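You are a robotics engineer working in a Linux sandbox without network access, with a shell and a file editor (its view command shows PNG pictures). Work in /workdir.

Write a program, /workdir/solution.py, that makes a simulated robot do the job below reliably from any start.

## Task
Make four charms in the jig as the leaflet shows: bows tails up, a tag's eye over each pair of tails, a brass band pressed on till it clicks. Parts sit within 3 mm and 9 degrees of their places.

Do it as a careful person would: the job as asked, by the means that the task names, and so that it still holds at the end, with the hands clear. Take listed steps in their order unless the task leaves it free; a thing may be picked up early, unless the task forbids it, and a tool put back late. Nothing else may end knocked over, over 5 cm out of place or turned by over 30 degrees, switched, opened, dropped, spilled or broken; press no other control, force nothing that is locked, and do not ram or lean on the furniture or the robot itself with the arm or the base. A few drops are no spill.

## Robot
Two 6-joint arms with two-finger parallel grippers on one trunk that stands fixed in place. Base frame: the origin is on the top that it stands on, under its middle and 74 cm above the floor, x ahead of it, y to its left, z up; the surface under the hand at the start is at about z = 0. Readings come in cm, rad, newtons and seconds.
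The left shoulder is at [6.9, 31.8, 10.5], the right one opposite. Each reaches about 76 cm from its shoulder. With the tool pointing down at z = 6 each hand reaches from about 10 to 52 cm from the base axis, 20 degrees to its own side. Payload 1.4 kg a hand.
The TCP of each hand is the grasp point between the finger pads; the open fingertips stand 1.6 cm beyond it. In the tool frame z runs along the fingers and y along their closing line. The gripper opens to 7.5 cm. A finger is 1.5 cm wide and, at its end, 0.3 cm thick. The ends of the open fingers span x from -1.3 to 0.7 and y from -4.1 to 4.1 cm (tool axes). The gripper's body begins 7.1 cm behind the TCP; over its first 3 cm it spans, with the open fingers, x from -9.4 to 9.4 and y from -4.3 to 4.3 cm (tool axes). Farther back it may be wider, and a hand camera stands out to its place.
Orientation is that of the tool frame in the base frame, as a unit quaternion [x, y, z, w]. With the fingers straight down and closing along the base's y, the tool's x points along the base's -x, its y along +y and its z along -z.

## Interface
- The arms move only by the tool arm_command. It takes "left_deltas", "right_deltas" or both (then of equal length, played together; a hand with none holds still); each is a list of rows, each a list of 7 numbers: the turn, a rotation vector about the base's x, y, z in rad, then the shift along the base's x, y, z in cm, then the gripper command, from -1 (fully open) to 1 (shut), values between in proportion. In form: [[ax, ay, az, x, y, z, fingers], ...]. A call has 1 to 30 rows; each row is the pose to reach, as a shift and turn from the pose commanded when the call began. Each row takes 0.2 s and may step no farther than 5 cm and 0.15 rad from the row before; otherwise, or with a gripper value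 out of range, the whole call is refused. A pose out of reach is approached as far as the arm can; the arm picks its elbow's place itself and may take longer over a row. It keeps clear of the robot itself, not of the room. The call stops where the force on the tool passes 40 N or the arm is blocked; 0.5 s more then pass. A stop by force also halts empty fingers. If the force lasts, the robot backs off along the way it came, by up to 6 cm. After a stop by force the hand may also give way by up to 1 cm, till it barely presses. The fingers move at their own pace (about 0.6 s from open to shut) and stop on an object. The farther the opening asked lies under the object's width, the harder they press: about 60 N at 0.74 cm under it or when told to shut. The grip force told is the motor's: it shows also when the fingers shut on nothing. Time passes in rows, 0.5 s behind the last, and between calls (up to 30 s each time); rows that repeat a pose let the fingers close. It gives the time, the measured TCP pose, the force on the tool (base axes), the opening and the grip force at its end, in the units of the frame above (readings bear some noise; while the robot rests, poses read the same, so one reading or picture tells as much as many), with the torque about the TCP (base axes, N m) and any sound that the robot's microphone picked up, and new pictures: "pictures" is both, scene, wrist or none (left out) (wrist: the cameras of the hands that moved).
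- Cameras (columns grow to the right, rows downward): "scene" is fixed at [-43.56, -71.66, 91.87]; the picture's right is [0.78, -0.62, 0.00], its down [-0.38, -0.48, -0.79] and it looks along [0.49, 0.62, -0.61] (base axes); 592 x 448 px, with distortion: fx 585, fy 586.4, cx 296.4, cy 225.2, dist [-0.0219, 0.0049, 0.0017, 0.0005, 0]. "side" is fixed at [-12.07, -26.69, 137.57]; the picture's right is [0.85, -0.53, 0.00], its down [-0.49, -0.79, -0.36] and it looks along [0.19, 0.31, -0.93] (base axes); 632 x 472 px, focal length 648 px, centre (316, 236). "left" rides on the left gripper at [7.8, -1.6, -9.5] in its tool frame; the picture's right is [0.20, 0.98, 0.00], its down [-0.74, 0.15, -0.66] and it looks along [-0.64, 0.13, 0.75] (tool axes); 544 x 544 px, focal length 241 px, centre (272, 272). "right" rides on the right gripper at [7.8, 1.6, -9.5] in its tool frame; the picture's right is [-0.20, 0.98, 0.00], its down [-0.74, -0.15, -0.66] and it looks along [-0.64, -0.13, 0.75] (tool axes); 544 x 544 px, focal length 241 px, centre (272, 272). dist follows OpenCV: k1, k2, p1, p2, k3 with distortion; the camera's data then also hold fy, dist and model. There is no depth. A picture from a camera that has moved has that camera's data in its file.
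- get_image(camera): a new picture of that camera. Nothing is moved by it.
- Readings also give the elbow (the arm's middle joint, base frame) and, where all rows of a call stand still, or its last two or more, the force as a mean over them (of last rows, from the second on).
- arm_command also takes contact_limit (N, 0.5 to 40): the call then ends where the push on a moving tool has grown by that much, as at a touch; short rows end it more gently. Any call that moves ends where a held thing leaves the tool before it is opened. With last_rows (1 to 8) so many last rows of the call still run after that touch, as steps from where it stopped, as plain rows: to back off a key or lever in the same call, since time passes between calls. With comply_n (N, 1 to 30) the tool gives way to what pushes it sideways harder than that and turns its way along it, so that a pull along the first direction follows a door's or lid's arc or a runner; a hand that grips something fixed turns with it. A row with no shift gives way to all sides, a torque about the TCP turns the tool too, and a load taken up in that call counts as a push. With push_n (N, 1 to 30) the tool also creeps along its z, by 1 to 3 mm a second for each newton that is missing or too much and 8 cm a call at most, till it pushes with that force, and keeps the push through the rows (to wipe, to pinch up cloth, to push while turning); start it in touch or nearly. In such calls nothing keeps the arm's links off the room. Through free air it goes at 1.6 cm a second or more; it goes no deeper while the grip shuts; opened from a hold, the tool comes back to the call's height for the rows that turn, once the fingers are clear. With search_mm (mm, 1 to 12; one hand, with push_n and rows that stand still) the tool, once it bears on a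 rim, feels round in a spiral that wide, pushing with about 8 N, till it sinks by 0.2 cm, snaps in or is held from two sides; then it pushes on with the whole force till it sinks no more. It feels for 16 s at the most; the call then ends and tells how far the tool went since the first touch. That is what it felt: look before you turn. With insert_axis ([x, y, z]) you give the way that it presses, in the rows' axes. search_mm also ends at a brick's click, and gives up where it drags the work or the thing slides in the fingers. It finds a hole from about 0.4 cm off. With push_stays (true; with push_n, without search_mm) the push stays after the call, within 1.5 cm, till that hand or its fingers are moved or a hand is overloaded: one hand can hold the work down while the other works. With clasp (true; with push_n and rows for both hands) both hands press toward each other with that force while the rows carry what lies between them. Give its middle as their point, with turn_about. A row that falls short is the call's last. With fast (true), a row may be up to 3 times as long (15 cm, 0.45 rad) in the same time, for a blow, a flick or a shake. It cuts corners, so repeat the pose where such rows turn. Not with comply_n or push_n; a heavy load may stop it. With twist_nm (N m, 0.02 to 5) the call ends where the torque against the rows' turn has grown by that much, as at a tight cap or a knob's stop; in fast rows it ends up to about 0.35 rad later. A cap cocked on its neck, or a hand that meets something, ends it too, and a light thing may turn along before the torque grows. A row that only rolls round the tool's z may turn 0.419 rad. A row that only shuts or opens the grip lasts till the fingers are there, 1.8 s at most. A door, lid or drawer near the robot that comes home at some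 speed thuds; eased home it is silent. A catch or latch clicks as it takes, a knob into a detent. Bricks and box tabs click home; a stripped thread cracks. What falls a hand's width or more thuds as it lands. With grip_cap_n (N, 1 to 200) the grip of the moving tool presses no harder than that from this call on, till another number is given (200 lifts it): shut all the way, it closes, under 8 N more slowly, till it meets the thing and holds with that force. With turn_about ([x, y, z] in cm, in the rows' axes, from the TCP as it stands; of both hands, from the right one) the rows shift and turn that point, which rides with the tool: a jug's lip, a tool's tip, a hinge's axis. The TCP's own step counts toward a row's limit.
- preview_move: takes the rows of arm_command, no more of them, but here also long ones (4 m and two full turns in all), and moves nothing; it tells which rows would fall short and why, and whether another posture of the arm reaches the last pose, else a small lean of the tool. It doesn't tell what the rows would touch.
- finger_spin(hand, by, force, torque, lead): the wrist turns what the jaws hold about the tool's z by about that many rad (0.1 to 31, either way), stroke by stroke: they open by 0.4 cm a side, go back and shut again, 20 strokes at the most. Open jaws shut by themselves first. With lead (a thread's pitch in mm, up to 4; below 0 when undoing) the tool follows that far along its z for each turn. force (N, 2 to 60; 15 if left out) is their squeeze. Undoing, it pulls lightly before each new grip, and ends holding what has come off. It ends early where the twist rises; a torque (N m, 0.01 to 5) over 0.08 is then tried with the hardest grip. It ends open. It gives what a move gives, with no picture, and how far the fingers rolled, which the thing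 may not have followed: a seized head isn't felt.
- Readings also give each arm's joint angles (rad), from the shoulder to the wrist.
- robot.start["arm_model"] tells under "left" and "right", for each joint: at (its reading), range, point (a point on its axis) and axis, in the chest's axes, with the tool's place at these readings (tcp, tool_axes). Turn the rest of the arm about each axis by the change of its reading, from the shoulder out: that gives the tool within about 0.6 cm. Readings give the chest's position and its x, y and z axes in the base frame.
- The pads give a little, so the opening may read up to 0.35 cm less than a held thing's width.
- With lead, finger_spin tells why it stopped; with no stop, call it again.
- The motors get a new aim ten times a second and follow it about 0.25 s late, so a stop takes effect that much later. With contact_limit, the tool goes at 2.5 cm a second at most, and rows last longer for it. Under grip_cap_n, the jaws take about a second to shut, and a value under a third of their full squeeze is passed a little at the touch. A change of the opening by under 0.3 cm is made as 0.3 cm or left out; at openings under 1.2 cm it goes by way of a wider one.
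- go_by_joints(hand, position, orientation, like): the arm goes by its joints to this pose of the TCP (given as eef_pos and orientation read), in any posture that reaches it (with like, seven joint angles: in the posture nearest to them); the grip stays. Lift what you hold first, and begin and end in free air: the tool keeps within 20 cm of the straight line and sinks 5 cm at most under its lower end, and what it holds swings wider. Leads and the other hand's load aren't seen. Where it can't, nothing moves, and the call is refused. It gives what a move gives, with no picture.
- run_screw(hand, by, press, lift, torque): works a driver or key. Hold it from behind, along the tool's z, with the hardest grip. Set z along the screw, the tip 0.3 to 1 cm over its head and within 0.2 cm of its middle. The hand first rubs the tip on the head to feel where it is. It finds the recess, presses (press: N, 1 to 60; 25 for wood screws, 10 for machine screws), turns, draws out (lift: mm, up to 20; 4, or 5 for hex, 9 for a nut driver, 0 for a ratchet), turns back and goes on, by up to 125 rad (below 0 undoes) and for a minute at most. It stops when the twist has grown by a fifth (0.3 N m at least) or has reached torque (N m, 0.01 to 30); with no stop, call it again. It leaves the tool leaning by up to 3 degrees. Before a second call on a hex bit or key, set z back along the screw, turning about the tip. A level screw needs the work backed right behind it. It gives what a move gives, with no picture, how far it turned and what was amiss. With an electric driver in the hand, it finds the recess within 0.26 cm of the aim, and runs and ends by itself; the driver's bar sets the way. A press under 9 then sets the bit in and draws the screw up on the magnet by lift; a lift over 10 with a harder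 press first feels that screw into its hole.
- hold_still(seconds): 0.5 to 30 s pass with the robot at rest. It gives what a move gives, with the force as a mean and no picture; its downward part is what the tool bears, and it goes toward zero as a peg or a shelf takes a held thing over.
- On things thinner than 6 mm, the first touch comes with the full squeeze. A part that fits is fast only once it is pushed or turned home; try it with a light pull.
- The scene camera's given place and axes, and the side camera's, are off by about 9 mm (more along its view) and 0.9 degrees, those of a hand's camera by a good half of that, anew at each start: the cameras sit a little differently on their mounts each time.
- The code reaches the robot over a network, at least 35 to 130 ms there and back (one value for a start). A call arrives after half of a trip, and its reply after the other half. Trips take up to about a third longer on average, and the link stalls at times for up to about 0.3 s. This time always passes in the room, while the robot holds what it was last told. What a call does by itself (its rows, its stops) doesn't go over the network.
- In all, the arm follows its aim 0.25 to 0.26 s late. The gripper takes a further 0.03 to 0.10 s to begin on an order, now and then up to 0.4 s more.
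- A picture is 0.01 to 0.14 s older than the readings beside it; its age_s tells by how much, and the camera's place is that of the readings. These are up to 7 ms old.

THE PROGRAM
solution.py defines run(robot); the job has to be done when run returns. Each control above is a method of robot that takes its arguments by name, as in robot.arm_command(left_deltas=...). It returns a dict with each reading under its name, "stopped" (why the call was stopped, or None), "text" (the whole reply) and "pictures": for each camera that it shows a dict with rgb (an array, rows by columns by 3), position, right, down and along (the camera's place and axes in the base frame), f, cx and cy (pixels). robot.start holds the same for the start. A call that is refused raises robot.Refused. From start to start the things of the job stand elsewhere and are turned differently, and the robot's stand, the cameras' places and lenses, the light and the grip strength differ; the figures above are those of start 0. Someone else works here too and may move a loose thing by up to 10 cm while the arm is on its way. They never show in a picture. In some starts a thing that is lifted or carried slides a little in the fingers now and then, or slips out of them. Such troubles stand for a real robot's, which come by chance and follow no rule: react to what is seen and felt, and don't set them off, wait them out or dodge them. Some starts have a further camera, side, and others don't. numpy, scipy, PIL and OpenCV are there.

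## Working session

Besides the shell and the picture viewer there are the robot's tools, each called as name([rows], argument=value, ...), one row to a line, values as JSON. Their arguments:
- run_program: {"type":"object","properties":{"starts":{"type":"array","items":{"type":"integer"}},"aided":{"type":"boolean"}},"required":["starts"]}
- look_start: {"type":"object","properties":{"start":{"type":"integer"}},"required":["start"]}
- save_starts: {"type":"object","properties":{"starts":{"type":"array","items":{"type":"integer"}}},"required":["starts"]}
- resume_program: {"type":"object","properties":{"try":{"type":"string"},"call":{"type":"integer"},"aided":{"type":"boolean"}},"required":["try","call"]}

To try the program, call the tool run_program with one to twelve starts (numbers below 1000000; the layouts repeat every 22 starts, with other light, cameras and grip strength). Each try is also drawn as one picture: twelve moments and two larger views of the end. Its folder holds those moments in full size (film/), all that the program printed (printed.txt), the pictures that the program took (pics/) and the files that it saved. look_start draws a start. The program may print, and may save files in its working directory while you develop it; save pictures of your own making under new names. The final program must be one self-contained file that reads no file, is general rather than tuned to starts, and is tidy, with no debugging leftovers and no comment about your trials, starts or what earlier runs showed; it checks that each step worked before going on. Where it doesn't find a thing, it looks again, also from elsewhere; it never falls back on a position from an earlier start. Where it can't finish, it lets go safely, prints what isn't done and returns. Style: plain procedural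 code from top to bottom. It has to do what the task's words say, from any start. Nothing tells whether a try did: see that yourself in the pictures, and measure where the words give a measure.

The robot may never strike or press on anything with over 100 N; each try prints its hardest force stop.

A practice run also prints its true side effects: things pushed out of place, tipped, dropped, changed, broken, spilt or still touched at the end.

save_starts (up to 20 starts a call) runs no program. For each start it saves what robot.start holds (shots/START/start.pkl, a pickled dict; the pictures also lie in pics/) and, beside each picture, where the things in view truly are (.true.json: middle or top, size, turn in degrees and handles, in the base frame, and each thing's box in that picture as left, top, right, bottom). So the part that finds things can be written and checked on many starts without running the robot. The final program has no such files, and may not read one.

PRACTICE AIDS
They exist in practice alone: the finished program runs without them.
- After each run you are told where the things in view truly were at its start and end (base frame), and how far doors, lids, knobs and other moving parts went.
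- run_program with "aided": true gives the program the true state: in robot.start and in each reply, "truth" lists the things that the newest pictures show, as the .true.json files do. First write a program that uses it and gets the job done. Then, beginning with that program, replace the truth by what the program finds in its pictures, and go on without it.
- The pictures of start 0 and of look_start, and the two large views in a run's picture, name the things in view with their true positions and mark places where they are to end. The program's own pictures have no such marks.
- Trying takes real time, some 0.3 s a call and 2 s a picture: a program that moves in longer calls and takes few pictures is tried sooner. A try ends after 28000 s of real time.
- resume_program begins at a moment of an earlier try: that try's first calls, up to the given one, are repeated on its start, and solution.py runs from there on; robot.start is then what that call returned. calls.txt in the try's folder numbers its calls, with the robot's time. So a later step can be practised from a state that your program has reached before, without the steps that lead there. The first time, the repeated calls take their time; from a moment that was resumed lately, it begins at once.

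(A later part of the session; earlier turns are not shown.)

```bash
cd /workdir; cat src/e_find.py
```

```text
# ---------------------------------------------------------------- finding things
# A part with a home rests at a known pose on a fixture. Parts with less doubt are taken first:
# it is low for a bow or tag that has strayed, and grows when a part was poorly seen or has given trouble.

NEAR, FAR, INWARD = (20, 16, 0), (25, 20, 16 * DEG), (23, 16, -22 * DEG)    # radius, height, lean
ROUNDS = (((45,), (NEAR, FAR)), ((-55, -10, 30, 70), (NEAR, FAR)), ((-85, -35, 15, 60, 100), (INWARD, NEAR)))
# Roll and pitch, in degrees, in which a part can rest on the bare table, and on or against a fixture.
RESTS = {'bow': ((0, 0), (0, 90), (90, 0), (129, 0)), 'tag': ((0, 0), (90, 0))}
TILTS = {'bow': [(roll, pitch) for pitch in (0, 25, 50, 70, 90) for roll in range(-180, 180, 30 + pitch // 3)],
         'tag': [(roll, pitch) for pitch in (0, 20, 40, 60, 80) for roll in range(-90, 90, 30)]}
LEVEL_BONUS = {'bow': 0.02, 'tag': 0.05}
STORES = {'holder': ('bow', SLOTS, 0.8), 'rest': ('tag', BERTHS, 1.8)}


def floor_at(point, reach=0.0):
    """The height of the table, or of a fixture, at or near this point."""
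    top = 0.0
    for name in set(FIXTURES) & set(things):
        boxes = SHAPES[name][0]
        xy = apply(inv(pose_of(name)), point)[:2]
        near = norm(np.maximum(np.maximum(boxes[:, 0, :2] - xy, xy - boxes[:, 1, :2]), 0), axis=1) <= reach
        top = max([top, *boxes[near, 1, 2]])
    return top


def rest_part(name, pose, leeway=0.3, tilt=0.003):
    """Notes that a part rests about that many cm from this pose, and tilted from it by about that much."""
    set_thing(name, pose, (tilt, tilt, leeway / 5, leeway, leeway, 3 * tilt))


def perched(point):
    """Whether a bow or tag with its middle at this point may lie on or against a fixture."""
    return floor_at(point, 2.7) > 0


def add_part(kind, pose, **facts):
    world['count'] += 1
    name = f"{kind} {world['count']}"
    rest_part(name, pose)
    things[name].update({'doubt': 0.0, 'lying': False, 'perched': False, **facts})
    return name


def follow_home(name):
    fixture, place = things[name]['home']
    rest_part(name, pose_of(fixture) @ place, 0.3 if things[name]['kind'] == 'tag' else 0.06)


def loose_parts(kind):
    return [name for name in things if things[name]['kind'] == kind and 'station' not in things[name]]


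def room_from(fixture, pose):
    return gap_to_boxes(np.array([[*pose[:3, 3], 0]]), pose_of(fixture), SHAPES[fixture][0])[0]


def on_ray(view, uv, height):
    camera = camera_pose(view)
    ray = camera[:3, :3] @ [*((uv - view['centre']) / view['f']), 1]
    return camera[:3, 3] + ray * (height - camera[2, 3]) / min(ray[2], -1e-3)


def silhouette(view, kind, X, shape, corner=(0, 0)):
    """The pixels of a window of the picture that a part covers, at pose X before the camera."""
    mask = np.zeros(shape, np.uint8)
    for hull in HULLS[kind]:
        uv = pixels(view, apply(X, hull)) - corner
        cv2.fillConvexPoly(mask, cv2.convexHull(np.rint(uv * 8).astype(np.int32)), 1, shift=3)
    return mask


def overlap(a, b):
    return np.count_nonzero(a & b) / (np.count_nonzero(a | b) + 1)


def on_leaflet(point, eye):
    """Whether the leaflet holds the point or lies between it and the eye."""
    pose, boxes = pose_of('leaflet'), SHAPES['leaflet'][0]
    return (gap_to_boxes(np.array([[*point, 0.3]]), pose, boxes)[0] < 0
            or behind(apply(inv(pose), [point]), apply(inv(pose), eye), boxes + [[-0.3], [0.3]])[0])


def new_colour(view, colour):
    """Where a picture shows a colour, and where it could: not on the hand, nor on parts at their homes."""
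    mask = np.zeros(view['light'].shape, np.uint8)
    for name, thing in things.items():
        if 'home' in thing and (thing['kind'] == 'band') == (colour == 'brass'):
            mask |= silhouette(view, thing['kind'], inv(camera_pose(view)) @ pose_of(name), mask.shape)
    margin = 9 if 'camera' in view else 17
    usable = ~gripper_mask(view) & (cv2.dilate(mask, np.ones((margin, margin))) == 0)
    return (colour_mask(view, colour) & usable).astype(np.uint8), usable


def blobs(view, colour):
    """The patches of a part's colour and size in a picture: the pose over which each lies, and its distance."""
    join, smallest, largest = (5, 0.5, 1.7) if colour == 'brass' else (13, 1.0, 4.0)
    camera = camera_pose(view)
    mask = cv2.morphologyEx(new_colour(view, colour)[0], cv2.MORPH_CLOSE, np.ones((join, join)))
    found = []
    for left, top, columns, rows, area in cv2.connectedComponentsWithStats(mask)[2][1:]:
        for level in (0, PLATE, 1.6):
            point = on_ray(view, np.array([left + (columns - 1) / 2, top + (rows - 1) / 2]), level + 0.85)
            if floor_at(point, 0.4) < level + 0.15:
                break
        size = np.sqrt(area) * apply(inv(camera), point)[2] / view['f']
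        distance = norm(point - camera[:3, 3])
        if (smallest < size < largest and distance < 60 and -8 < point[0] < 62
                and world['right edge'] < point[1] < world['left edge'] and not on_leaflet(point, camera[:3, 3])):
            found.append((shift(*point[:2], level), distance))
    return found


def sightings(views, colour):
    """The poses over which the pictures show something small of that colour, each with the number of such pictures."""
    groups = []
    for pose, distance in sorted([blob for view in views for blob in blobs(view, colour)], key=lambda blob: blob[1]):
        near = [group for group in groups if apart(group[0], pose) < (0.8 if colour == 'brass' else 2) + distance / 40]
        if near:
            near[0][1] += 1
        else:
            groups.append([pose, 1])
    trace('parts', colour, [(pose[:3, 3].round(1), count) for pose, count in groups])
    return groups


def red_windows(views, spot):
    """The red patch at this spot, cut from each picture that shows it, and the point where the rays to it meet."""
    windows, A, b = [], 0.01 * np.eye(3), 0.01 * spot
    for view in views:
        camera, (red, usable) = camera_pose(view), new_colour(view, 'red')
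        uv = pixels(view, apply(inv(camera), spot))
        corner = np.rint(np.clip(uv, 64, np.array(red.shape[::-1]) - 64)).astype(int) - 64
        window = np.s_[corner[1]:corner[1] + 128, corner[0]:corner[0] + 128]
        _, labels = cv2.connectedComponents(cv2.dilate(red[window], np.ones((15, 15))))
        at = np.argwhere(red[window])
        if len(at) > 60 and in_sight(view, uv):
            patch = red[window] * (labels == labels[tuple(at[norm(at[:, ::-1] + corner - uv, axis=1).argmin()])])
            windows.append((view, inv(camera), corner, patch, usable[window]))
            ray = on_ray(view, np.argwhere(patch).mean(0)[::-1] + corner, 0) - camera[:3, 3]
            across = np.eye(3) - np.outer(ray, ray) / (ray @ ray)
            A, b = A + across, b + across @ camera[:3, 3]
    return windows, np.linalg.solve(A, b)


def fit_stray(kind, windows, centre):
    """How well a bow or tag with its middle near centre can match these patches of red, its pose, and if it rests level."""
    middle = SKINS[kind].mean(0)

    def score(pose):
        return np.mean([overlap(silhouette(view, kind, X @ pose, patch.shape, corner) & usable, patch)
                        for view, X, corner, patch, usable in windows])

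    def refined(pose, steps):
        best = score(pose)
        for size in (0.4, 0.4, 0.2, 0.2, 0.2, 0.1, 0.1, 0.05):
            for step in np.diag([0.5, 0.5, 0.5, 1, 1, 1])[steps] * size:
                pivot = shift(*apply(pose, middle))
                tries = [pivot @ to_pose(sign * step) @ inv(pivot) @ pose for sign in (1, -1)]
                best, pose = max([(best, pose)] + [(score(T), T) for T in tries], key=lambda fit: fit[0])
        return best, pose

    def fitted(tilts, floor=None):
        poses = [shift(*centre) @ turn('z', yaw * DEG) @ turn('y', pitch * DEG) @ turn('x', roll * DEG) @ shift(*-middle)
                 for roll, pitch in tilts for yaw in range(0, 360, 20)]
        if floor is not None:
            poses = [shift(z=floor + 0.12 * (kind == 'bow') - apply(pose, SKINS[kind])[:, 2].min()) @ pose for pose in poses]
        return max((refined(pose, slice(6) if floor is None else slice(2, 5)) for pose in sorted(poses, key=score)[-8:]),
                   key=lambda fit: fit[0])

    floors = {floor_at(centre + (x, y, 0)) for x in (-0.8, 0, 0.8) for y in (-0.8, 0, 0.8)}
    fits = [(*fitted(RESTS[kind], floor), True) for floor in floors]
    if perched(centre):
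        fits.append((*fitted(TILTS[kind]), False))
    best, pose, level = max(fits, key=lambda fit: fit[0] + LEVEL_BONUS[kind] * fit[2])
    trace('stray', kind, len(windows), level, round(best, 2), apply(pose, middle), pose[2, :3], [round(fit[0], 2) for fit in fits])
    if pose[2, 0] > 0 and kind == 'bow':
        pose = pose @ turn('z', np.pi)
    if pose[2, 2] < 0 and kind == 'tag':
        pose = pose @ turn('x', np.pi) @ shift(z=-0.3)
    return best, pose, level


def sample(view, image, pose, points):
    uv = pixels(view, apply(inv(camera_pose(view)) @ pose, points)).astype(np.float32)
    return cv2.remap(image, uv[None, :, 0], uv[None, :, 1], cv2.INTER_LINEAR)[0]


def eye_ahead(view, pose):
    """Whether the dark spot of a tag's eye is at the end where this pose has it, rather than at the other."""
    shades = []
    for x in (EYE_X, -EYE_X):
        *eye, round_it = (sample(view, view['rgb'][..., 0], pose, circle(r, 0.27, x)) for r in (0.05, 0.15, 0.28, 0.5))
        shades.append(np.min(eye) / (np.median(round_it) + 1))
    trace('eye', shades)
    return shades[0] <= shades[1]


def looks_upright(view, name):
    """Whether a band shows the dark rim of its bore inside its top."""
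    bore, top = (sample(view, view['rgb'][..., 0], pose_of(name), ring) for ring in (circle(0.2, 0.92), circle(0.5, 0.97)))
    trace('bore', name, np.median(bore / (top + 1)))
    return np.median(bore / (top + 1)) < 0.85


def held_bow(view, pose):
    """A bow's pose in the hand, where it may have turned or slid from this one; the grip squashes and skews its loops."""
    X = inv(arms[view['hand']]['mount'])
    corner = np.rint(pixels(view, apply(X @ pose, (0, 0, 0.9)))).astype(int) - 48
    window = np.s_[corner[1]:corner[1] + 96, corner[0]:corner[0] + 96]
    usable, red = ~gripper_mask(view)[window], colour_mask(view, 'red')[window]

    def match(twist, slide, squash):
        T = X @ np.diag([1, squash, 1, 1]) @ pose @ turn('z', twist) @ shift(z=-slide)
        return overlap(silhouette(view, 'bow', T, red.shape, corner)[usable], red[usable])

    score, twist, slide = max((match(twist, slide, squash), twist, slide) for twist in np.arange(-45, 46, 1.5) * DEG
                              for slide in np.arange(-0.9, 1.3, 0.15) for squash in (0.58, 0.66, 0.85))
    skew = np.sin(2 * yaw_of(inv(pose)))
    twist -= 10 * DEG * skew
    trace('twist', round(score, 2), twist / DEG, round(slide, 2), yaw_of(inv(pose)) / DEG)
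    turned, slid = abs(twist) > (3.5 + 3 * abs(skew)) * DEG, slide > 0.4
    if score > 0.65 and (turned or slid): trace('SLID', twist / DEG, slide)
    return pose @ turn('z', twist * turned) @ shift(z=-0.85 * slide * slid) if score > 0.65 else pose


def shows_part(view, kind, pose):
    """Whether a picture shows a part's colour where the part would be at that pose."""
    points = {'bow': [(0, 0, z) for z in (2.3, 2.7, 3.1, 3.5)] + [(0, y, 1.3) for y in (-1.7, -1.1, 1.1, 1.7)],
              'tag': [(x, y, 0.3) for x in (-2, -1, 0, 1) for y in (-0.5, 0.5)],
              'band': np.vstack([circle(0.45, 0.7), circle(0.45, 1.0)])}[kind]
    points = np.array(points)[in_sight(view, pixels(view, apply(inv(camera_pose(view)) @ pose, points)))]
    mask = cv2.dilate(colour_mask(view, 'brass on red' if kind == 'band' else 'red').astype(np.float32), np.ones((3, 3)))
    share = sample(view, mask, pose, points).mean() if len(points) > 3 else 0.0
    trace('colour', kind, len(points), share)
    return share > 0.6


def find_bands(views):
    """Notes the bands that the pictures show and that are not known yet; shaded wood can pass for brass."""
    for pose, count in sightings(views, 'brass'):
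        if all(apart(pose, pose_of(name)) > 1.6 for name in loose_parts('band')):
            on_wood = any(room_from(store, pose) < 0.8 for store in STORES if store in things)
            add_part('band', pose, doubt=3 / count ** 2 + 3.5 * on_wood + 3 * sum(apart(pose, empty) < 2 for empty in world['empty']))


def find_jig(views):
    """Finds the jig in single pictures, since the arms' errors are not known yet."""
    seen = False
    for score, pose, view in sorted([(*best_match([view], 'jig'), view) for view in views], key=lambda match: -match[0]):
        if not seen:
            set_thing('jig', pose, ON_TABLE)
        seen |= score > 0.4 and align(view, 'jig', (16, 8, 4, 2), 0.7, best_match([view], 'jig')[1])
    if not seen:
        things.pop('jig', None)


def find_fixture(views, name):
    """Finds a thing that stands loose on the table, or finds it again if it was moved."""
    before = dict(things.get(name, {}))
    if before and sum(align(view, name, (10, 5, 2), 0.7) for view in views):
        return
    score, pose = best_match(views, name)
    trace('fixture', name, score, pose[:2, 3])
    if score < 0.62:
        return
    if before and name in STORES and pose[:3, 0] @ before['pose'][:3, 0] < 0:
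        pose = pose @ turn('z', np.pi)
    set_thing(name, pose, (0.001, 0.001, 0.06, 1, 1, 0.01))
    if not sum(align(view, name, (10, 5, 2), 0.7) for view in views):
        del things[name]
        things.update({name: before} if before else {})
    elif name in STORES and not before:
        kind, places, z = STORES[name]
        for x, y in places:
            add_part(kind, pose_of(name) @ shift(x, y, z), home=(name, shift(x, y, z)))


def take_stock(views):
    """Brings what is known of the table and of the things on it up to date."""
    if 'jig' not in things:
        find_jig(views)
    for name in ('leaflet', 'holder', 'rest') if 'jig' in things else ():
        find_fixture(views, name)
    world['green'] |= top_map(views, 'green', 0.0) > 0.3
    across = GRID[0, world['green'][(GRID[:, 0, 0] > 0) & (GRID[:, 0, 0] < 65)].sum(0) * CELL > 4, 1]
    world['left edge'], world['right edge'] = across.max(initial=40), across.min(initial=-40)
    for name in things:
        if 'home' in things[name]:
            follow_home(name)
    for hand in HANDS:
        arms[hand]['parking'] = parking(hand)
    if 'leaflet' in things:
        find_bands(views)


def look_round(swings, rings):
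    """Takes pictures with each arm turned by these angles toward its own side."""
    views = []
    for hand in HANDS[::-1]:
        park(other(hand))
        arms[hand]['grip'] = -1.0
        for q in [polar(hand, swing * DEG * SIDE[hand], *ring) for swing in swings for ring in rings]:
            if clearance(hand, q, 7.5) > 1.5 and travel(hand, forward(hand, q), pictures='wrist'):
                views.append(view_of(hand, world['reply']['pictures'][hand]))
    return views


def first_look():
    """Draws both arms in and looks ahead and inward, where the arms have room at any stand."""
    play({hand: joint_path(hand, [polar(hand, arms[hand]['q'][0], *NEAR)]) for hand in HANDS})
    views = []
    for left, right in (((0, FAR), (0, FAR)), ((0, NEAR), (35, FAR)), ((0, NEAR), (65, NEAR)), ((-35, FAR), (0, NEAR)),
                        ((-65, NEAR), (0, NEAR))):
        goals = {hand: polar(hand, swing * DEG, *ring) for hand, (swing, ring) in zip(HANDS, (left, right))}
        moves = {hand: joint_path(hand, [q]) for hand, q in goals.items() if norm(q - arms[hand]['q']) > 0.1}
        reply = play(moves, pictures='wrist')
        views += [view_of(hand, reply['pictures'][hand]) for hand in moves]
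    return views


def survey():
    """Looks round, more widely each time, until everything is found."""
    views = first_look()
    for hand in HANDS:
        share = calibrate_mount(hand, [view for view in views if view['hand'] == hand])
        trace('mount', hand, share)
    take_stock(views)
    for swings, rings in ROUNDS:
        for name in loose_parts('band'):
            del things[name]
        views += look_round(swings, rings)
        take_stock(views)
        missing = {*FIXTURES, 'leaflet'} - set(things)
        if not missing and len(loose_parts('band')) >= len(STATIONS):
            break
    require(not missing, f"the {' and the '.join(sorted(missing))} could not be found")
```

```bash
cd /workdir; cat src/f_job.py; cat dev.py
```

```text
# ---------------------------------------------------------------- fine moves

def newest_view(hand):
    return view_of(hand, world['reply']['pictures'][hand])


def look(hand, name=None):
    """Learns from the hand's newest picture; gives the fixtures that it shows, and the named part if it does."""
    view = newest_view(hand)
    near = [fixture for fixture in FIXTURES if norm((pose_of(fixture) - tool_pose(hand))[:2, 3]) < 30]
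    seen = [fixture for fixture in near if align(view, fixture, search=(0.7, 1.4))]
    return seen + ([name] if name and align(view, name, (6, 3, 2), 0.45) else [])


def move(hand, goal, step=2.0):
    """Goes straight to a pose nearby, making up for the joints' known errors and their friction."""
    arm = arms[hand]
    change = joints(hand, goal) - joints(hand, tool_pose(hand))
    lag = 0.4 * (joints(hand, arm['aim']) - arm['q']) + 0.0045 * np.tanh(change / 0.008)
    q = np.clip(arm['q'] + change + lag, LIMITS[:, 0] + 0.005, LIMITS[:, 1] - 0.005)
    play({hand: line_path(hand, forward(hand, q), step)}, pictures='wrist')


def miss_of(hand, goal):
    return ((tool_pose(hand) - goal) @ shift(z=TIP))[:3, 3]


def servo(hand, goal_of, name, tolerance, tries):
    """Moves and looks until the tool is at a goal that the pictures refine; gives the things last seen."""
    for _ in range(tries):
        move(hand, goal_of())
        seen = look(hand, name)
        miss = miss_of(hand, goal_of())
        trace('miss', miss, arms[hand]['force'], seen)
        if norm(miss[:2]) < tolerance and abs(miss[2]) < 1.5 * tolerance:
            break
    require(norm(miss[:2]) < 1.2, 'the hand does not get where it is sent')
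    return seen


def set_fingers(hand, gap, **options):
    arms[hand]['grip'] = grip_for(gap)
    play({hand: [arms[hand]['aim']] * 2}, pictures='wrist', **options)


def rise(hand):
    """Draws the hand up; shut fingers let go if what they hold does not come along."""
    start = tool_pose(hand)
    move(hand, shift(z=2.2) @ start, 0.8)
    if arms[hand]['grip'] > 0.9 and (tool_pose(hand) - start)[2, 3] < 0.8:
        trace('CAUGHT', (tool_pose(hand) - start)[2, 3])
        set_fingers(hand, arms[hand]['gap'] + 1.0)
    move(hand, above(hand, start))


# ---------------------------------------------------------------- parts that have strayed

def close_views(spot):
    """Pictures of a spot from several sides, each with the camera's pose as it was known then."""
    views = []
    for hand in sorted(HANDS, key=lambda hand: norm(spot - base_of(hand))):
        x, y, _ = spot - base_of(hand)
        swing, radius = np.arctan2(y, x), np.hypot(x, y)
        for aside, ahead in ((-10, 1), (-4, 5), (4, -1), (10, 3)) if len(views) < 3 else ():
            park(other(hand))
            arms[hand]['grip'] = grip_for(0.8)
            stands = [polar(hand, swing + aside / radius, np.clip(radius + ahead, 18, 33) - back, 10.5 + back / 2) for back in (0, 4, 8)]
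            if any(clearance(hand, q, 1.0) > 1 and travel(hand, forward(hand, q), pictures='wrist') for q in stands):
                look(hand)
                views.append(dict(newest_view(hand), camera=camera_pose(newest_view(hand))))
    return views


def find_stray(pose):
    """Takes a close look at something red near this pose, and notes it if it is a bow or a tag."""
    for name in loose_parts('bow') + loose_parts('tag'):
        if 'home' not in things[name] and apart(pose_of(name), pose) < 4.5:
            del things[name]
    spot = np.array([*pose[:2, 3], floor_at(pose[:3, 3]) / 2 + 0.6])
    windows, centre = red_windows(close_views(spot), spot)
    if len(windows) > 1:
        fits = {kind: fit_stray(kind, windows, centre) for kind in ('bow', 'tag')}
        kind = max(fits, key=lambda kind: fits[kind][0])
        score, pose, level = fits[kind]
        if score > 0.4:
            name = add_part(kind, pose, doubt=-8 * score, lying=not level or pose[2, 2] < 0.8, perched=perched(centre))
            rest_part(name, pose, 0.1 if perched(centre) else 0.4, 0.003 if level else 0.02)


def search_again(swings, rings):
    views = look_round(swings, rings)
    take_stock(views)
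    for pose, count in sightings(views, 'red'):
        if count > 1:
            find_stray(pose)


# ---------------------------------------------------------------- taking a part

SQUEEZE = {'bow': 15, 'tag': 200, 'band': 200}


def find_again(hand, name):
    """Checks, from above a part, that it is there or has been moved nearby, and learns its exact place."""
    thing, kind, view, seen = things[name], things[name]['kind'], newest_view(hand), look(hand)
    if kind == 'band' and 'home' not in thing:
        return find_band_again(view, name)
    if 'home' in thing:
        require(thing['home'][0] in seen, f"the {thing['home'][0]} is not where it was")
        follow_home(name)
    if 'home' in thing or thing['perched'] or (kind == 'tag' and thing['lying']):
        found = align(view, name, (6, 3, 2), 0.45, search=(0.4,) * (kind == 'tag')) or shows_part(view, kind, pose_of(name))
    else:
        found = align(view, name, (8, 4, 2), 0.5, search=(0.4, 0.8, 1.2))
    if found and kind == 'tag' and not ('home' in thing or thing['lying'] or eye_ahead(view, thing['pose'])):
        rest_part(name, thing['pose'] @ turn('z', np.pi), 0.15)
    return found


def find_band_again(view, name):
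    """Finds a band where it was, or else the nearest one that is not known to be another."""
    thing = things[name]
    known = [pose_of(part) for part in loose_parts('band')]
    unclaimed = [(apart(pose, thing['pose']), pose) for pose, _ in blobs(view, 'brass')
                 if min(apart(pose, P) for P in known) >= min(apart(pose, thing['pose']), 2.0)]
    distance, pose = min(unclaimed, key=lambda found: found[0], default=(np.inf, None))
    if distance > 2.5 and align(view, name, (6, 3, 2), 0.6, search=(0.4,)):
        return True
    if distance < 12:
        rest_part(name, pose)
        align(view, name, (6, 3, 2), 0.45)
    return distance < 12


def still_there(hand, name, seen):
    thing, view = things[name], newest_view(hand)
    if thing['kind'] == 'band':
        return name in seen or any(apart(pose, thing['pose']) < 0.6 for pose, _ in blobs(view, 'brass'))
    return name in seen or shows_part(view, thing['kind'], pose_of(name))


def holding(hand, name):
    width, gap = things[name]['width'], arms[hand]['gap']
    return 0.08 < gap < width + 0.6 if things[name]['lying'] else width - 0.32 < gap < width + 0.2


def confirm(hand, name):
    """Finds a part again from above it, or else forgets its place."""
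    kind, there = things[name]['kind'], find_again(hand, name)
    if not there and ('home' not in things[name] or things[name]['doubt'] >= 3):
        world['empty'].append(things.pop(name)['pose'])
    require(there, f'the {kind} is not where it was')


def approach(plan):
    """Brings the open fingers to just over a part; False if the way or a close look calls for another plan."""
    name, hand, G = plan['name'], plan['hand'], plan['take']
    thing, kind, planned = things[name], things[name]['kind'], pose_of(name)
    plan['at'] = planned @ G
    thing['width'] = width_in(name, G)
    park(other(hand))
    arms[hand]['grip'] = grip_for(thing['width'] + 1.0)
    onward = joints(hand, above(hand, plan['target'] @ plan['put']))
    if not (travel(hand, above(hand, planned @ G), pictures='wrist') and route(hand, onward)):
        trace('NOWAY', name)
        arms[hand]['failed'].append(joints(hand, plan['at']))
        return False
    confirm(hand, name)
    q = joints(hand, pose_of(name) @ G)
    if (apart(planned, pose_of(name)) > 2.5 or norm(to_vector(inv(planned) @ pose_of(name))[:3]) > 0.35
            or spare_of(hand, q).min() < 0.01 or clearance(hand, q, thing['width'] + 1.0, [name]) < -0.1):
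        return False
    for height, tolerance, tries in ((4.0, 0.5, 1), (1.8, 0.2, 3)):
        there = still_there(hand, name, servo(hand, lambda: shift(z=height) @ pose_of(name) @ G, name, tolerance, tries))
        fallen = there and kind == 'band' and height > 2 and not thing['lying'] and not looks_upright(newest_view(hand), name)
        if fallen or not there:
            trace('LYING' if fallen else 'GONE', name)
            thing['lying'] |= fallen
            move(hand, above(hand, pose_of(name) @ G))
            confirm(hand, name)
            return False
    return True


def pick(plan):
    """Takes up the part that the fingers are over."""
    name, hand, G = plan['name'], plan['hand'], plan['take']
    kind = things[name]['kind']
    servo(hand, lambda: pose_of(name) @ G, name, 0.12, 4)
    if kind == 'tag' and 'home' not in things[name]:
        move(hand, shift(z=-0.25) @ pose_of(name) @ G)
    set_fingers(hand, 0, grip_cap_n=SQUEEZE[kind])
    require(holding(hand, name), f'the fingers missed the {kind}')
    look(hand)
    off = to_vector(inv(tool_pose(hand)) @ pose_of(name) @ G)
    trace('closed', name, arms[hand]['gap'], off)
    gripped = to_pose(off * [0, 1, kind == 'bow', 1, 0, 1]) @ inv(plan['put'])
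    set_thing(name, gripped, (0.01, 0.01, 0.01, 0.1, 0.1, 0.1), hand)
    if 'home' in things[name]:
        loosen(things[name].pop('home')[0])
    rise(hand)
    require(holding(hand, name), f'the {kind} slipped')
    plan['at'] = plan['target'] @ plan['put']


# ---------------------------------------------------------------- placing a part

ENTRY = {'bow': 0.9, 'tag': 2.2, 'band': 1.9}       # height over its seat at which a part meets the jig or the tails
DESCENT = {'bow': (0.6, 0.3, 0), 'tag': (1.95, 1.6, 1.0, 0.4, 0), 'band': (1.6, 1.1, 0.3)}
# For each try at a seat: the shift along the tool's x and y, and the turn in degrees.
TRIES = {'bow': ((0, 0, 0), (0.07, 0, 0), (-0.07, 0, 0), (0, 0, 5), (0, 0, -5), (0.14, 0, 0), (0, 0, 0)),
         'tag': ((0, 0, 0), (0, 0, 0), (0.15, 0, 0), (-0.15, 0, 0), (0, 0.15, 0), (0, -0.15, 0)),
         'band': ((0, 0, 0), (0.2, 0, 0), (-0.2, 0, 0), (0, 0.15, 0), (0, -0.15, 0), (0.35, 0, 0), (-0.35, 0, 0))}


def set_down(plan):
    """Puts the held part on the table."""
    name, hand = plan['name'], plan['hand']
    goal = plan['target'] @ plan['put']
    fingertips = apply(goal, [(-0.6, 0, TIP), (0.6, 0, TIP)])[:, 2].min()
    goal = shift(z=-min((plan['target'] - plan['place'])[2, 3], fingertips)) @ goal
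    require(travel(hand, above(hand, goal), pictures='wrist'), 'no way leads to a free place')
    require(holding(hand, name), f"the {things[name]['kind']} slipped")
    servo(hand, lambda: shift(z=1.2) @ goal, None, 0.25, 2)
    servo(hand, lambda: shift(z=-0.1) @ goal, None, 0.2, 2)
    set_fingers(hand, things[name]['width'] + 1.0)
    rest_part(name, plan['place'], 0.5)
    things[name].update(lying=False, perched=False, tried=goal[:3, 1])
    rise(hand)
    if plan.get('tumbles') and things[name]['kind'] != 'band':
        find_stray(shift(*apply(plan['place'], SKINS[things[name]['kind']].mean(0))))


def track(hand, name):
    """Follows a held tag, which pivots between the pads if it is pushed."""
    if things[name]['kind'] == 'tag':
        set_thing(name, things[name]['pose'], (0.02, 0.1, 0.01, 0.1, 0.05, 0.05), hand)
        ok = align(newest_view(hand), name)
        trace('track', ok, things[name]['pose'][:3, 3], things[name]['pose'][2, 0])


def insert(plan):
    """Lowers the held part into its seat, unless it slips out first; where it is stopped, tries again a little aside."""
    name, hand, station, G = plan['name'], plan['hand'], plan['station'], plan['put']
    kind = things[name]['kind']
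    spin = turn('z', yaw_of(inv(seat_of(kind, station)) @ plan['target']))
    key = (EYE_X if kind == 'tag' else 0, 0, 0)

    def goal(height, change=EYE):
        seat = seat_of(kind, station) @ change @ spin
        T = seat @ turn('z', -yaw_of(G @ things[name]['pose'])) @ G
        return shift(*(apply(seat @ shift(z=height), key) - apply(T @ things[name]['pose'], key))) @ T

    def slope():
        return (G @ things[name]['pose'])[2, 0]

    require(travel(hand, above(hand, goal(0)), pictures='wrist'), 'no way leads to the jig')
    look(hand)
    for count, (*aside, angle) in enumerate(TRIES[kind]):
        change = shift(*(spin @ G)[:2, :2] @ aside) @ turn('z', angle * DEG)
        if not holding(hand, name):
            return
        track(hand, name)
        level = inv(things[name]['pose'])
        if abs(slope()) > 0.06 and strain(hand, plan['target'] @ level, things[name]['width'] + 0.8, parts_at(station)) < np.inf:
            G = level
        require(abs(slope()) < 0.3, f'the {kind} has turned in the fingers')
        seen = servo(hand, lambda: goal(ENTRY[kind] + 1.2, change), None, 0.25, 2)
        require('jig' in seen, 'the jig is not to be seen')
        track(hand, name)
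        if kind == 'bow' and abs(G[1, 1]) > 0.6:
            things[name]['pose'] = held_bow(newest_view(hand), things[name]['pose'])
        servo(hand, lambda: goal(ENTRY[kind] + 0.3, change), None, 0.08, 6)
        if not holding(hand, name):
            return
        before = slope()
        for height in DESCENT[kind]:
            wanted = change if kind == 'bow' or height > ENTRY[kind] - 0.5 else EYE
            move(hand, goal(height, wanted), 0.4)
            look(hand)
            track(hand, name)
            short = miss_of(hand, goal(height))
            trace('down', name, height, short, arms[hand]['force'])
            leeway = 0.55 if height else 0.45 + 0.05 * count * (kind == 'bow')
            if short[2] > leeway or (slope() - before > 0.12 and height > 0.9):
                trace('BLOCKED', name, height, short, round(before, 2), round(slope(), 2))
                move(hand, goal(ENTRY[kind] + 0.8, change), 0.8)
                break
        else:
            return
    raise RuntimeError(f'the {kind} does not go in')


def press(hand):
    """Pushes the held band down, a little harder each time, until it clicks."""
    arm = arms[hand]
    for _ in range(16):
        if world['clicked'] or world['reply']['stopped'] or arm['force'][2] > 34:
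            break
        step = 0.5 if arm['force'][2] < 24 else 0.25
        play({hand: line_path(hand, shift(z=-step) @ arm['aim'], step / 2)}, may_stop=True)
        trace('press', arm['force'], arm['read'][:3, 3], world['clicked'])
    trace('pressed', arm['force'][2], world['clicked'])
    play({hand: line_path(hand, shift(z=-0.3) @ arm['read'], 1.0)})


def grip_again(plan):
    """Takes hold of a band that sits on the tails and has not clicked, a little higher up."""
    hand, spin = plan['hand'], turn('z', yaw_of(inv(pose_of('jig')) @ plan['target']))
    for height, tolerance in ((4.0, 0.5), (2.2, 0.15), (0.35, 0.15)):
        servo(hand, lambda: shift(z=height) @ seat_of('band', plan['station']) @ spin @ plan['put'], None, tolerance, 3)
    set_fingers(hand, 0)


def leave_seated(plan):
    """Lets a part go, draws back and checks that the pictures show it in its seat."""
    name, hand, station = plan['name'], plan['hand'], plan['station']
    thing, kind = things[name], things[name]['kind']
    set_fingers(hand, thing['width'] + 0.9)
    thing.update(home=('jig', seat_in_jig(kind, station)), doubt=0.0)
    follow_home(name)
    seen = look(hand, name)
    rise(hand)
    seen += look(hand, name)
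    view = newest_view(hand)
    matched = name in seen or (kind == 'tag' and align(view, name, (8, 4, 2), 0.5, search=(0.4, 0.8)))
    trace('result', name, name in seen, matched, to_vector(inv(seat_of(kind, station)) @ pose_of(name)))
    askew = kind != 'band' and matched and norm((seat_of(kind, station) - pose_of(name))[:3, 3]) > 0.4
    shown = shows_part(view, kind, pose_of(name) if askew else seat_of(kind, station))
    if not (world['clicked'] or (shown and (matched or kind != 'tag'))):
        del things[name]
        raise RuntimeError(f'the {kind} did not reach its seat')
    if askew:
        del thing['home']
        raise RuntimeError(f'the {kind} sits askew')
    thing['station'] = station


def seat_part(plan):
    """Puts the held part in its seat, and presses a band home; gives what is left undone, or None."""
    name, hand = plan['name'], plan['hand']
    world['clicked'] = False
    insert(plan)
    if things[name]['kind'] != 'band':
        return leave_seated(plan)
    for attempt in range(3):
        if attempt:
            trace('SILENT')
            grip_again(plan)
        if holding(hand, name):
            press(hand)
        leave_seated(plan)
        if world['clicked']:
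            return None
    return 'the band did not click'


# ---------------------------------------------------------------- the job

KINDS = ('bow', 'tag', 'band')
ORDER = [(kind, 0) for kind in KINDS] + [(kind, station) for kind in KINDS for station in (1, 2, 3)]


def choose(kind, station):
    """A plan for the next move: straight to the seat if one of the parts allows it, else to the table."""
    for name in things:
        if 'home' in things[name]:
            follow_home(name)
    names = sorted(loose_parts(kind), key=lambda name: things[name]['doubt'])
    seats = spins_of(kind, seat_of(kind, station))
    choices = {name: takings(name, pose_of(name), ways_for(name)) for name in names}
    plans = [plan_transfer(name, choices[name], seats, station) for name in names if not things[name]['lying']]
    best = min(filter(None, plans), key=lambda plan: plan['cost'] + things[plan['name']]['doubt'], default=None)
    limit = things[best['name']]['doubt'] - 4 if best else np.inf
    names.sort(key=lambda name: things[name]['doubt'] + norm((pose_of(name) - seats[0])[:2, 3]) / 30)
    for name in names:
        if things[name]['doubt'] < limit:
            plan = plan_set_down(name, choices[name], station)
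            if not plan and kind != 'band' and things[name]['lying']:
                plan = plan_lay_down(name, takings(name, pose_of(name), pinches(name)))
            if plan:
                return plan
    return best


def band_in_the_way():
    """A plan to move a band that lies on or against the jig to the open table, or None."""
    for name in loose_parts('band'):
        if room_from('jig', pose_of(name)) < 1.5 and things[name]['doubt'] < 4.5:
            plan = plan_set_down(name, takings(name, pose_of(name), ways_for(name)), 1)
            if plan:
                return plan
    return None


def free_hands(station):
    """After trouble: lifts the hands, and puts down what they still hold."""
    for hand in HANDS:
        name = held_by(hand)
        if name and not holding(hand, name):
            del things[name]
            name = None
        if not name and arms[hand]['grip'] > 0.9:
            set_fingers(hand, arms[hand]['gap'] + 1.0)
        if tool_pose(hand)[2, 3] < 8.5:
            rise(hand)
        if name:
            choices = [(0, hand, *[inv(things[name]['pose'])] * 2)]
            plan = plan_set_down(name, choices, station) or plan_lay_down(name, choices)
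            require(plan, 'there is no free place on the table')
            set_down(plan)


def fit_part(kind, station):
    """Brings a part of that kind to its seat; gives what went wrong, or None."""
    troubles = []
    searched = True
    for _ in range(20):
        plan = None
        try:
            if not searched:
                free_hands(station)
                search_again(*ROUNDS[2 - len(troubles) % 2])
                searched = True
            plan = (kind != 'band' and band_in_the_way()) or choose(kind, station)
            require(plan, f'no {kind} within reach was found')
            trace('plan', plan['name'], plan['station'], plan['hand'], plan['cost'], plan['take'][:3, 2], plan['target'][:3, 3])
            if not approach(plan):
                trace('REPLAN', plan['name'])
                things[plan['name']]['doubt'] += 0.3
                continue
            pick(plan)
            if plan['station'] is not None:
                return seat_part(plan)
            trace('RELAY', plan['name'])
            set_down(plan)
        except (RuntimeError, world['robot'].Refused) as trouble:
            trace('TROUBLE', kind, station, trouble)
            troubles.append(str(trouble))
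            searched = False
            if plan and plan['name'] in things:
                things[plan['name']]['doubt'] += 3
                if len(troubles) > 1:
                    arms[plan['hand']]['failed'].append(joints(plan['hand'], plan['at']))
            if len(troubles) > 5:
                break
    return troubles[-1] if troubles else f'no {kind} could be taken'


def run(robot):
    begin(robot)
    todo = list(ORDER)
    try:
        survey()
        for kind, station in ORDER:
            if not any(step[1] == station for step in todo[:todo.index((kind, station))]):
                trouble = fit_part(kind, station)
                if trouble:
                    print(f'Charm {station + 1} has no {kind}: {trouble}.')
                    free_hands(station)
                else:
                    todo.remove((kind, station))
        for hand in HANDS:
            park(hand)
    except (RuntimeError, robot.Refused) as trouble:
        print(f'Stopped: {trouble}.')
    if todo:
        print('Not done: ' + ', '.join(f'the {kind} of charm {station + 1}' for kind, station in todo) + '.')


# ---- development recorder
import pickle as _pickle, time as _time, traceback as _tb, copy as _copy
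_run = run
def _snap():
    return _pickle.dumps((things, arms, {k: v for k, v in world.items() if k not in ('robot', 'reply', 'view', 'views')}))
class _Rec:
    def __init__(s, robot):
        s._r = robot; s.start = robot.start; s.Refused = robot.Refused; s.log = []; s.states = []; s._put('start', {}, robot.start)
    def _put(s, name, kw, r):
        d = dict(r)
        d['pictures'] = {k: {a: (cv2.imencode('.png', b[..., ::-1], [cv2.IMWRITE_PNG_COMPRESSION, 1])[1].tobytes() if a == 'rgb' else b) for a, b in p.items()} for k, p in (r.get('pictures') or {}).items()}
        s.log.append((name, kw, d))
    def __getattr__(s, name):
        f = getattr(s._r, name)
        def g(**kw):
            state = _snap(); r = f(**kw); s.states.append(state); s._put(name, kw, r); world['n'] = len(s.log) - 1; return r
        return g
def run(robot):
    rec = _Rec(robot); t0 = _time.time()
    try: _run(rec)
    except Exception: print(_tb.format_exc())
    try: rec.arm_command(left_deltas=[[0,0,0,0,0,0,arms['left']['grip']]], pictures='both')
    except Exception: pass
    rec.states.append(_snap())
    print('calls', len(rec.log), 'real', round(_time.time() - t0), 'cpu', round(_time.process_time()))
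    _pickle.dump(rec.log, open('log.pkl', 'wb')); _pickle.dump(rec.states, open('states.pkl', 'wb'))
```

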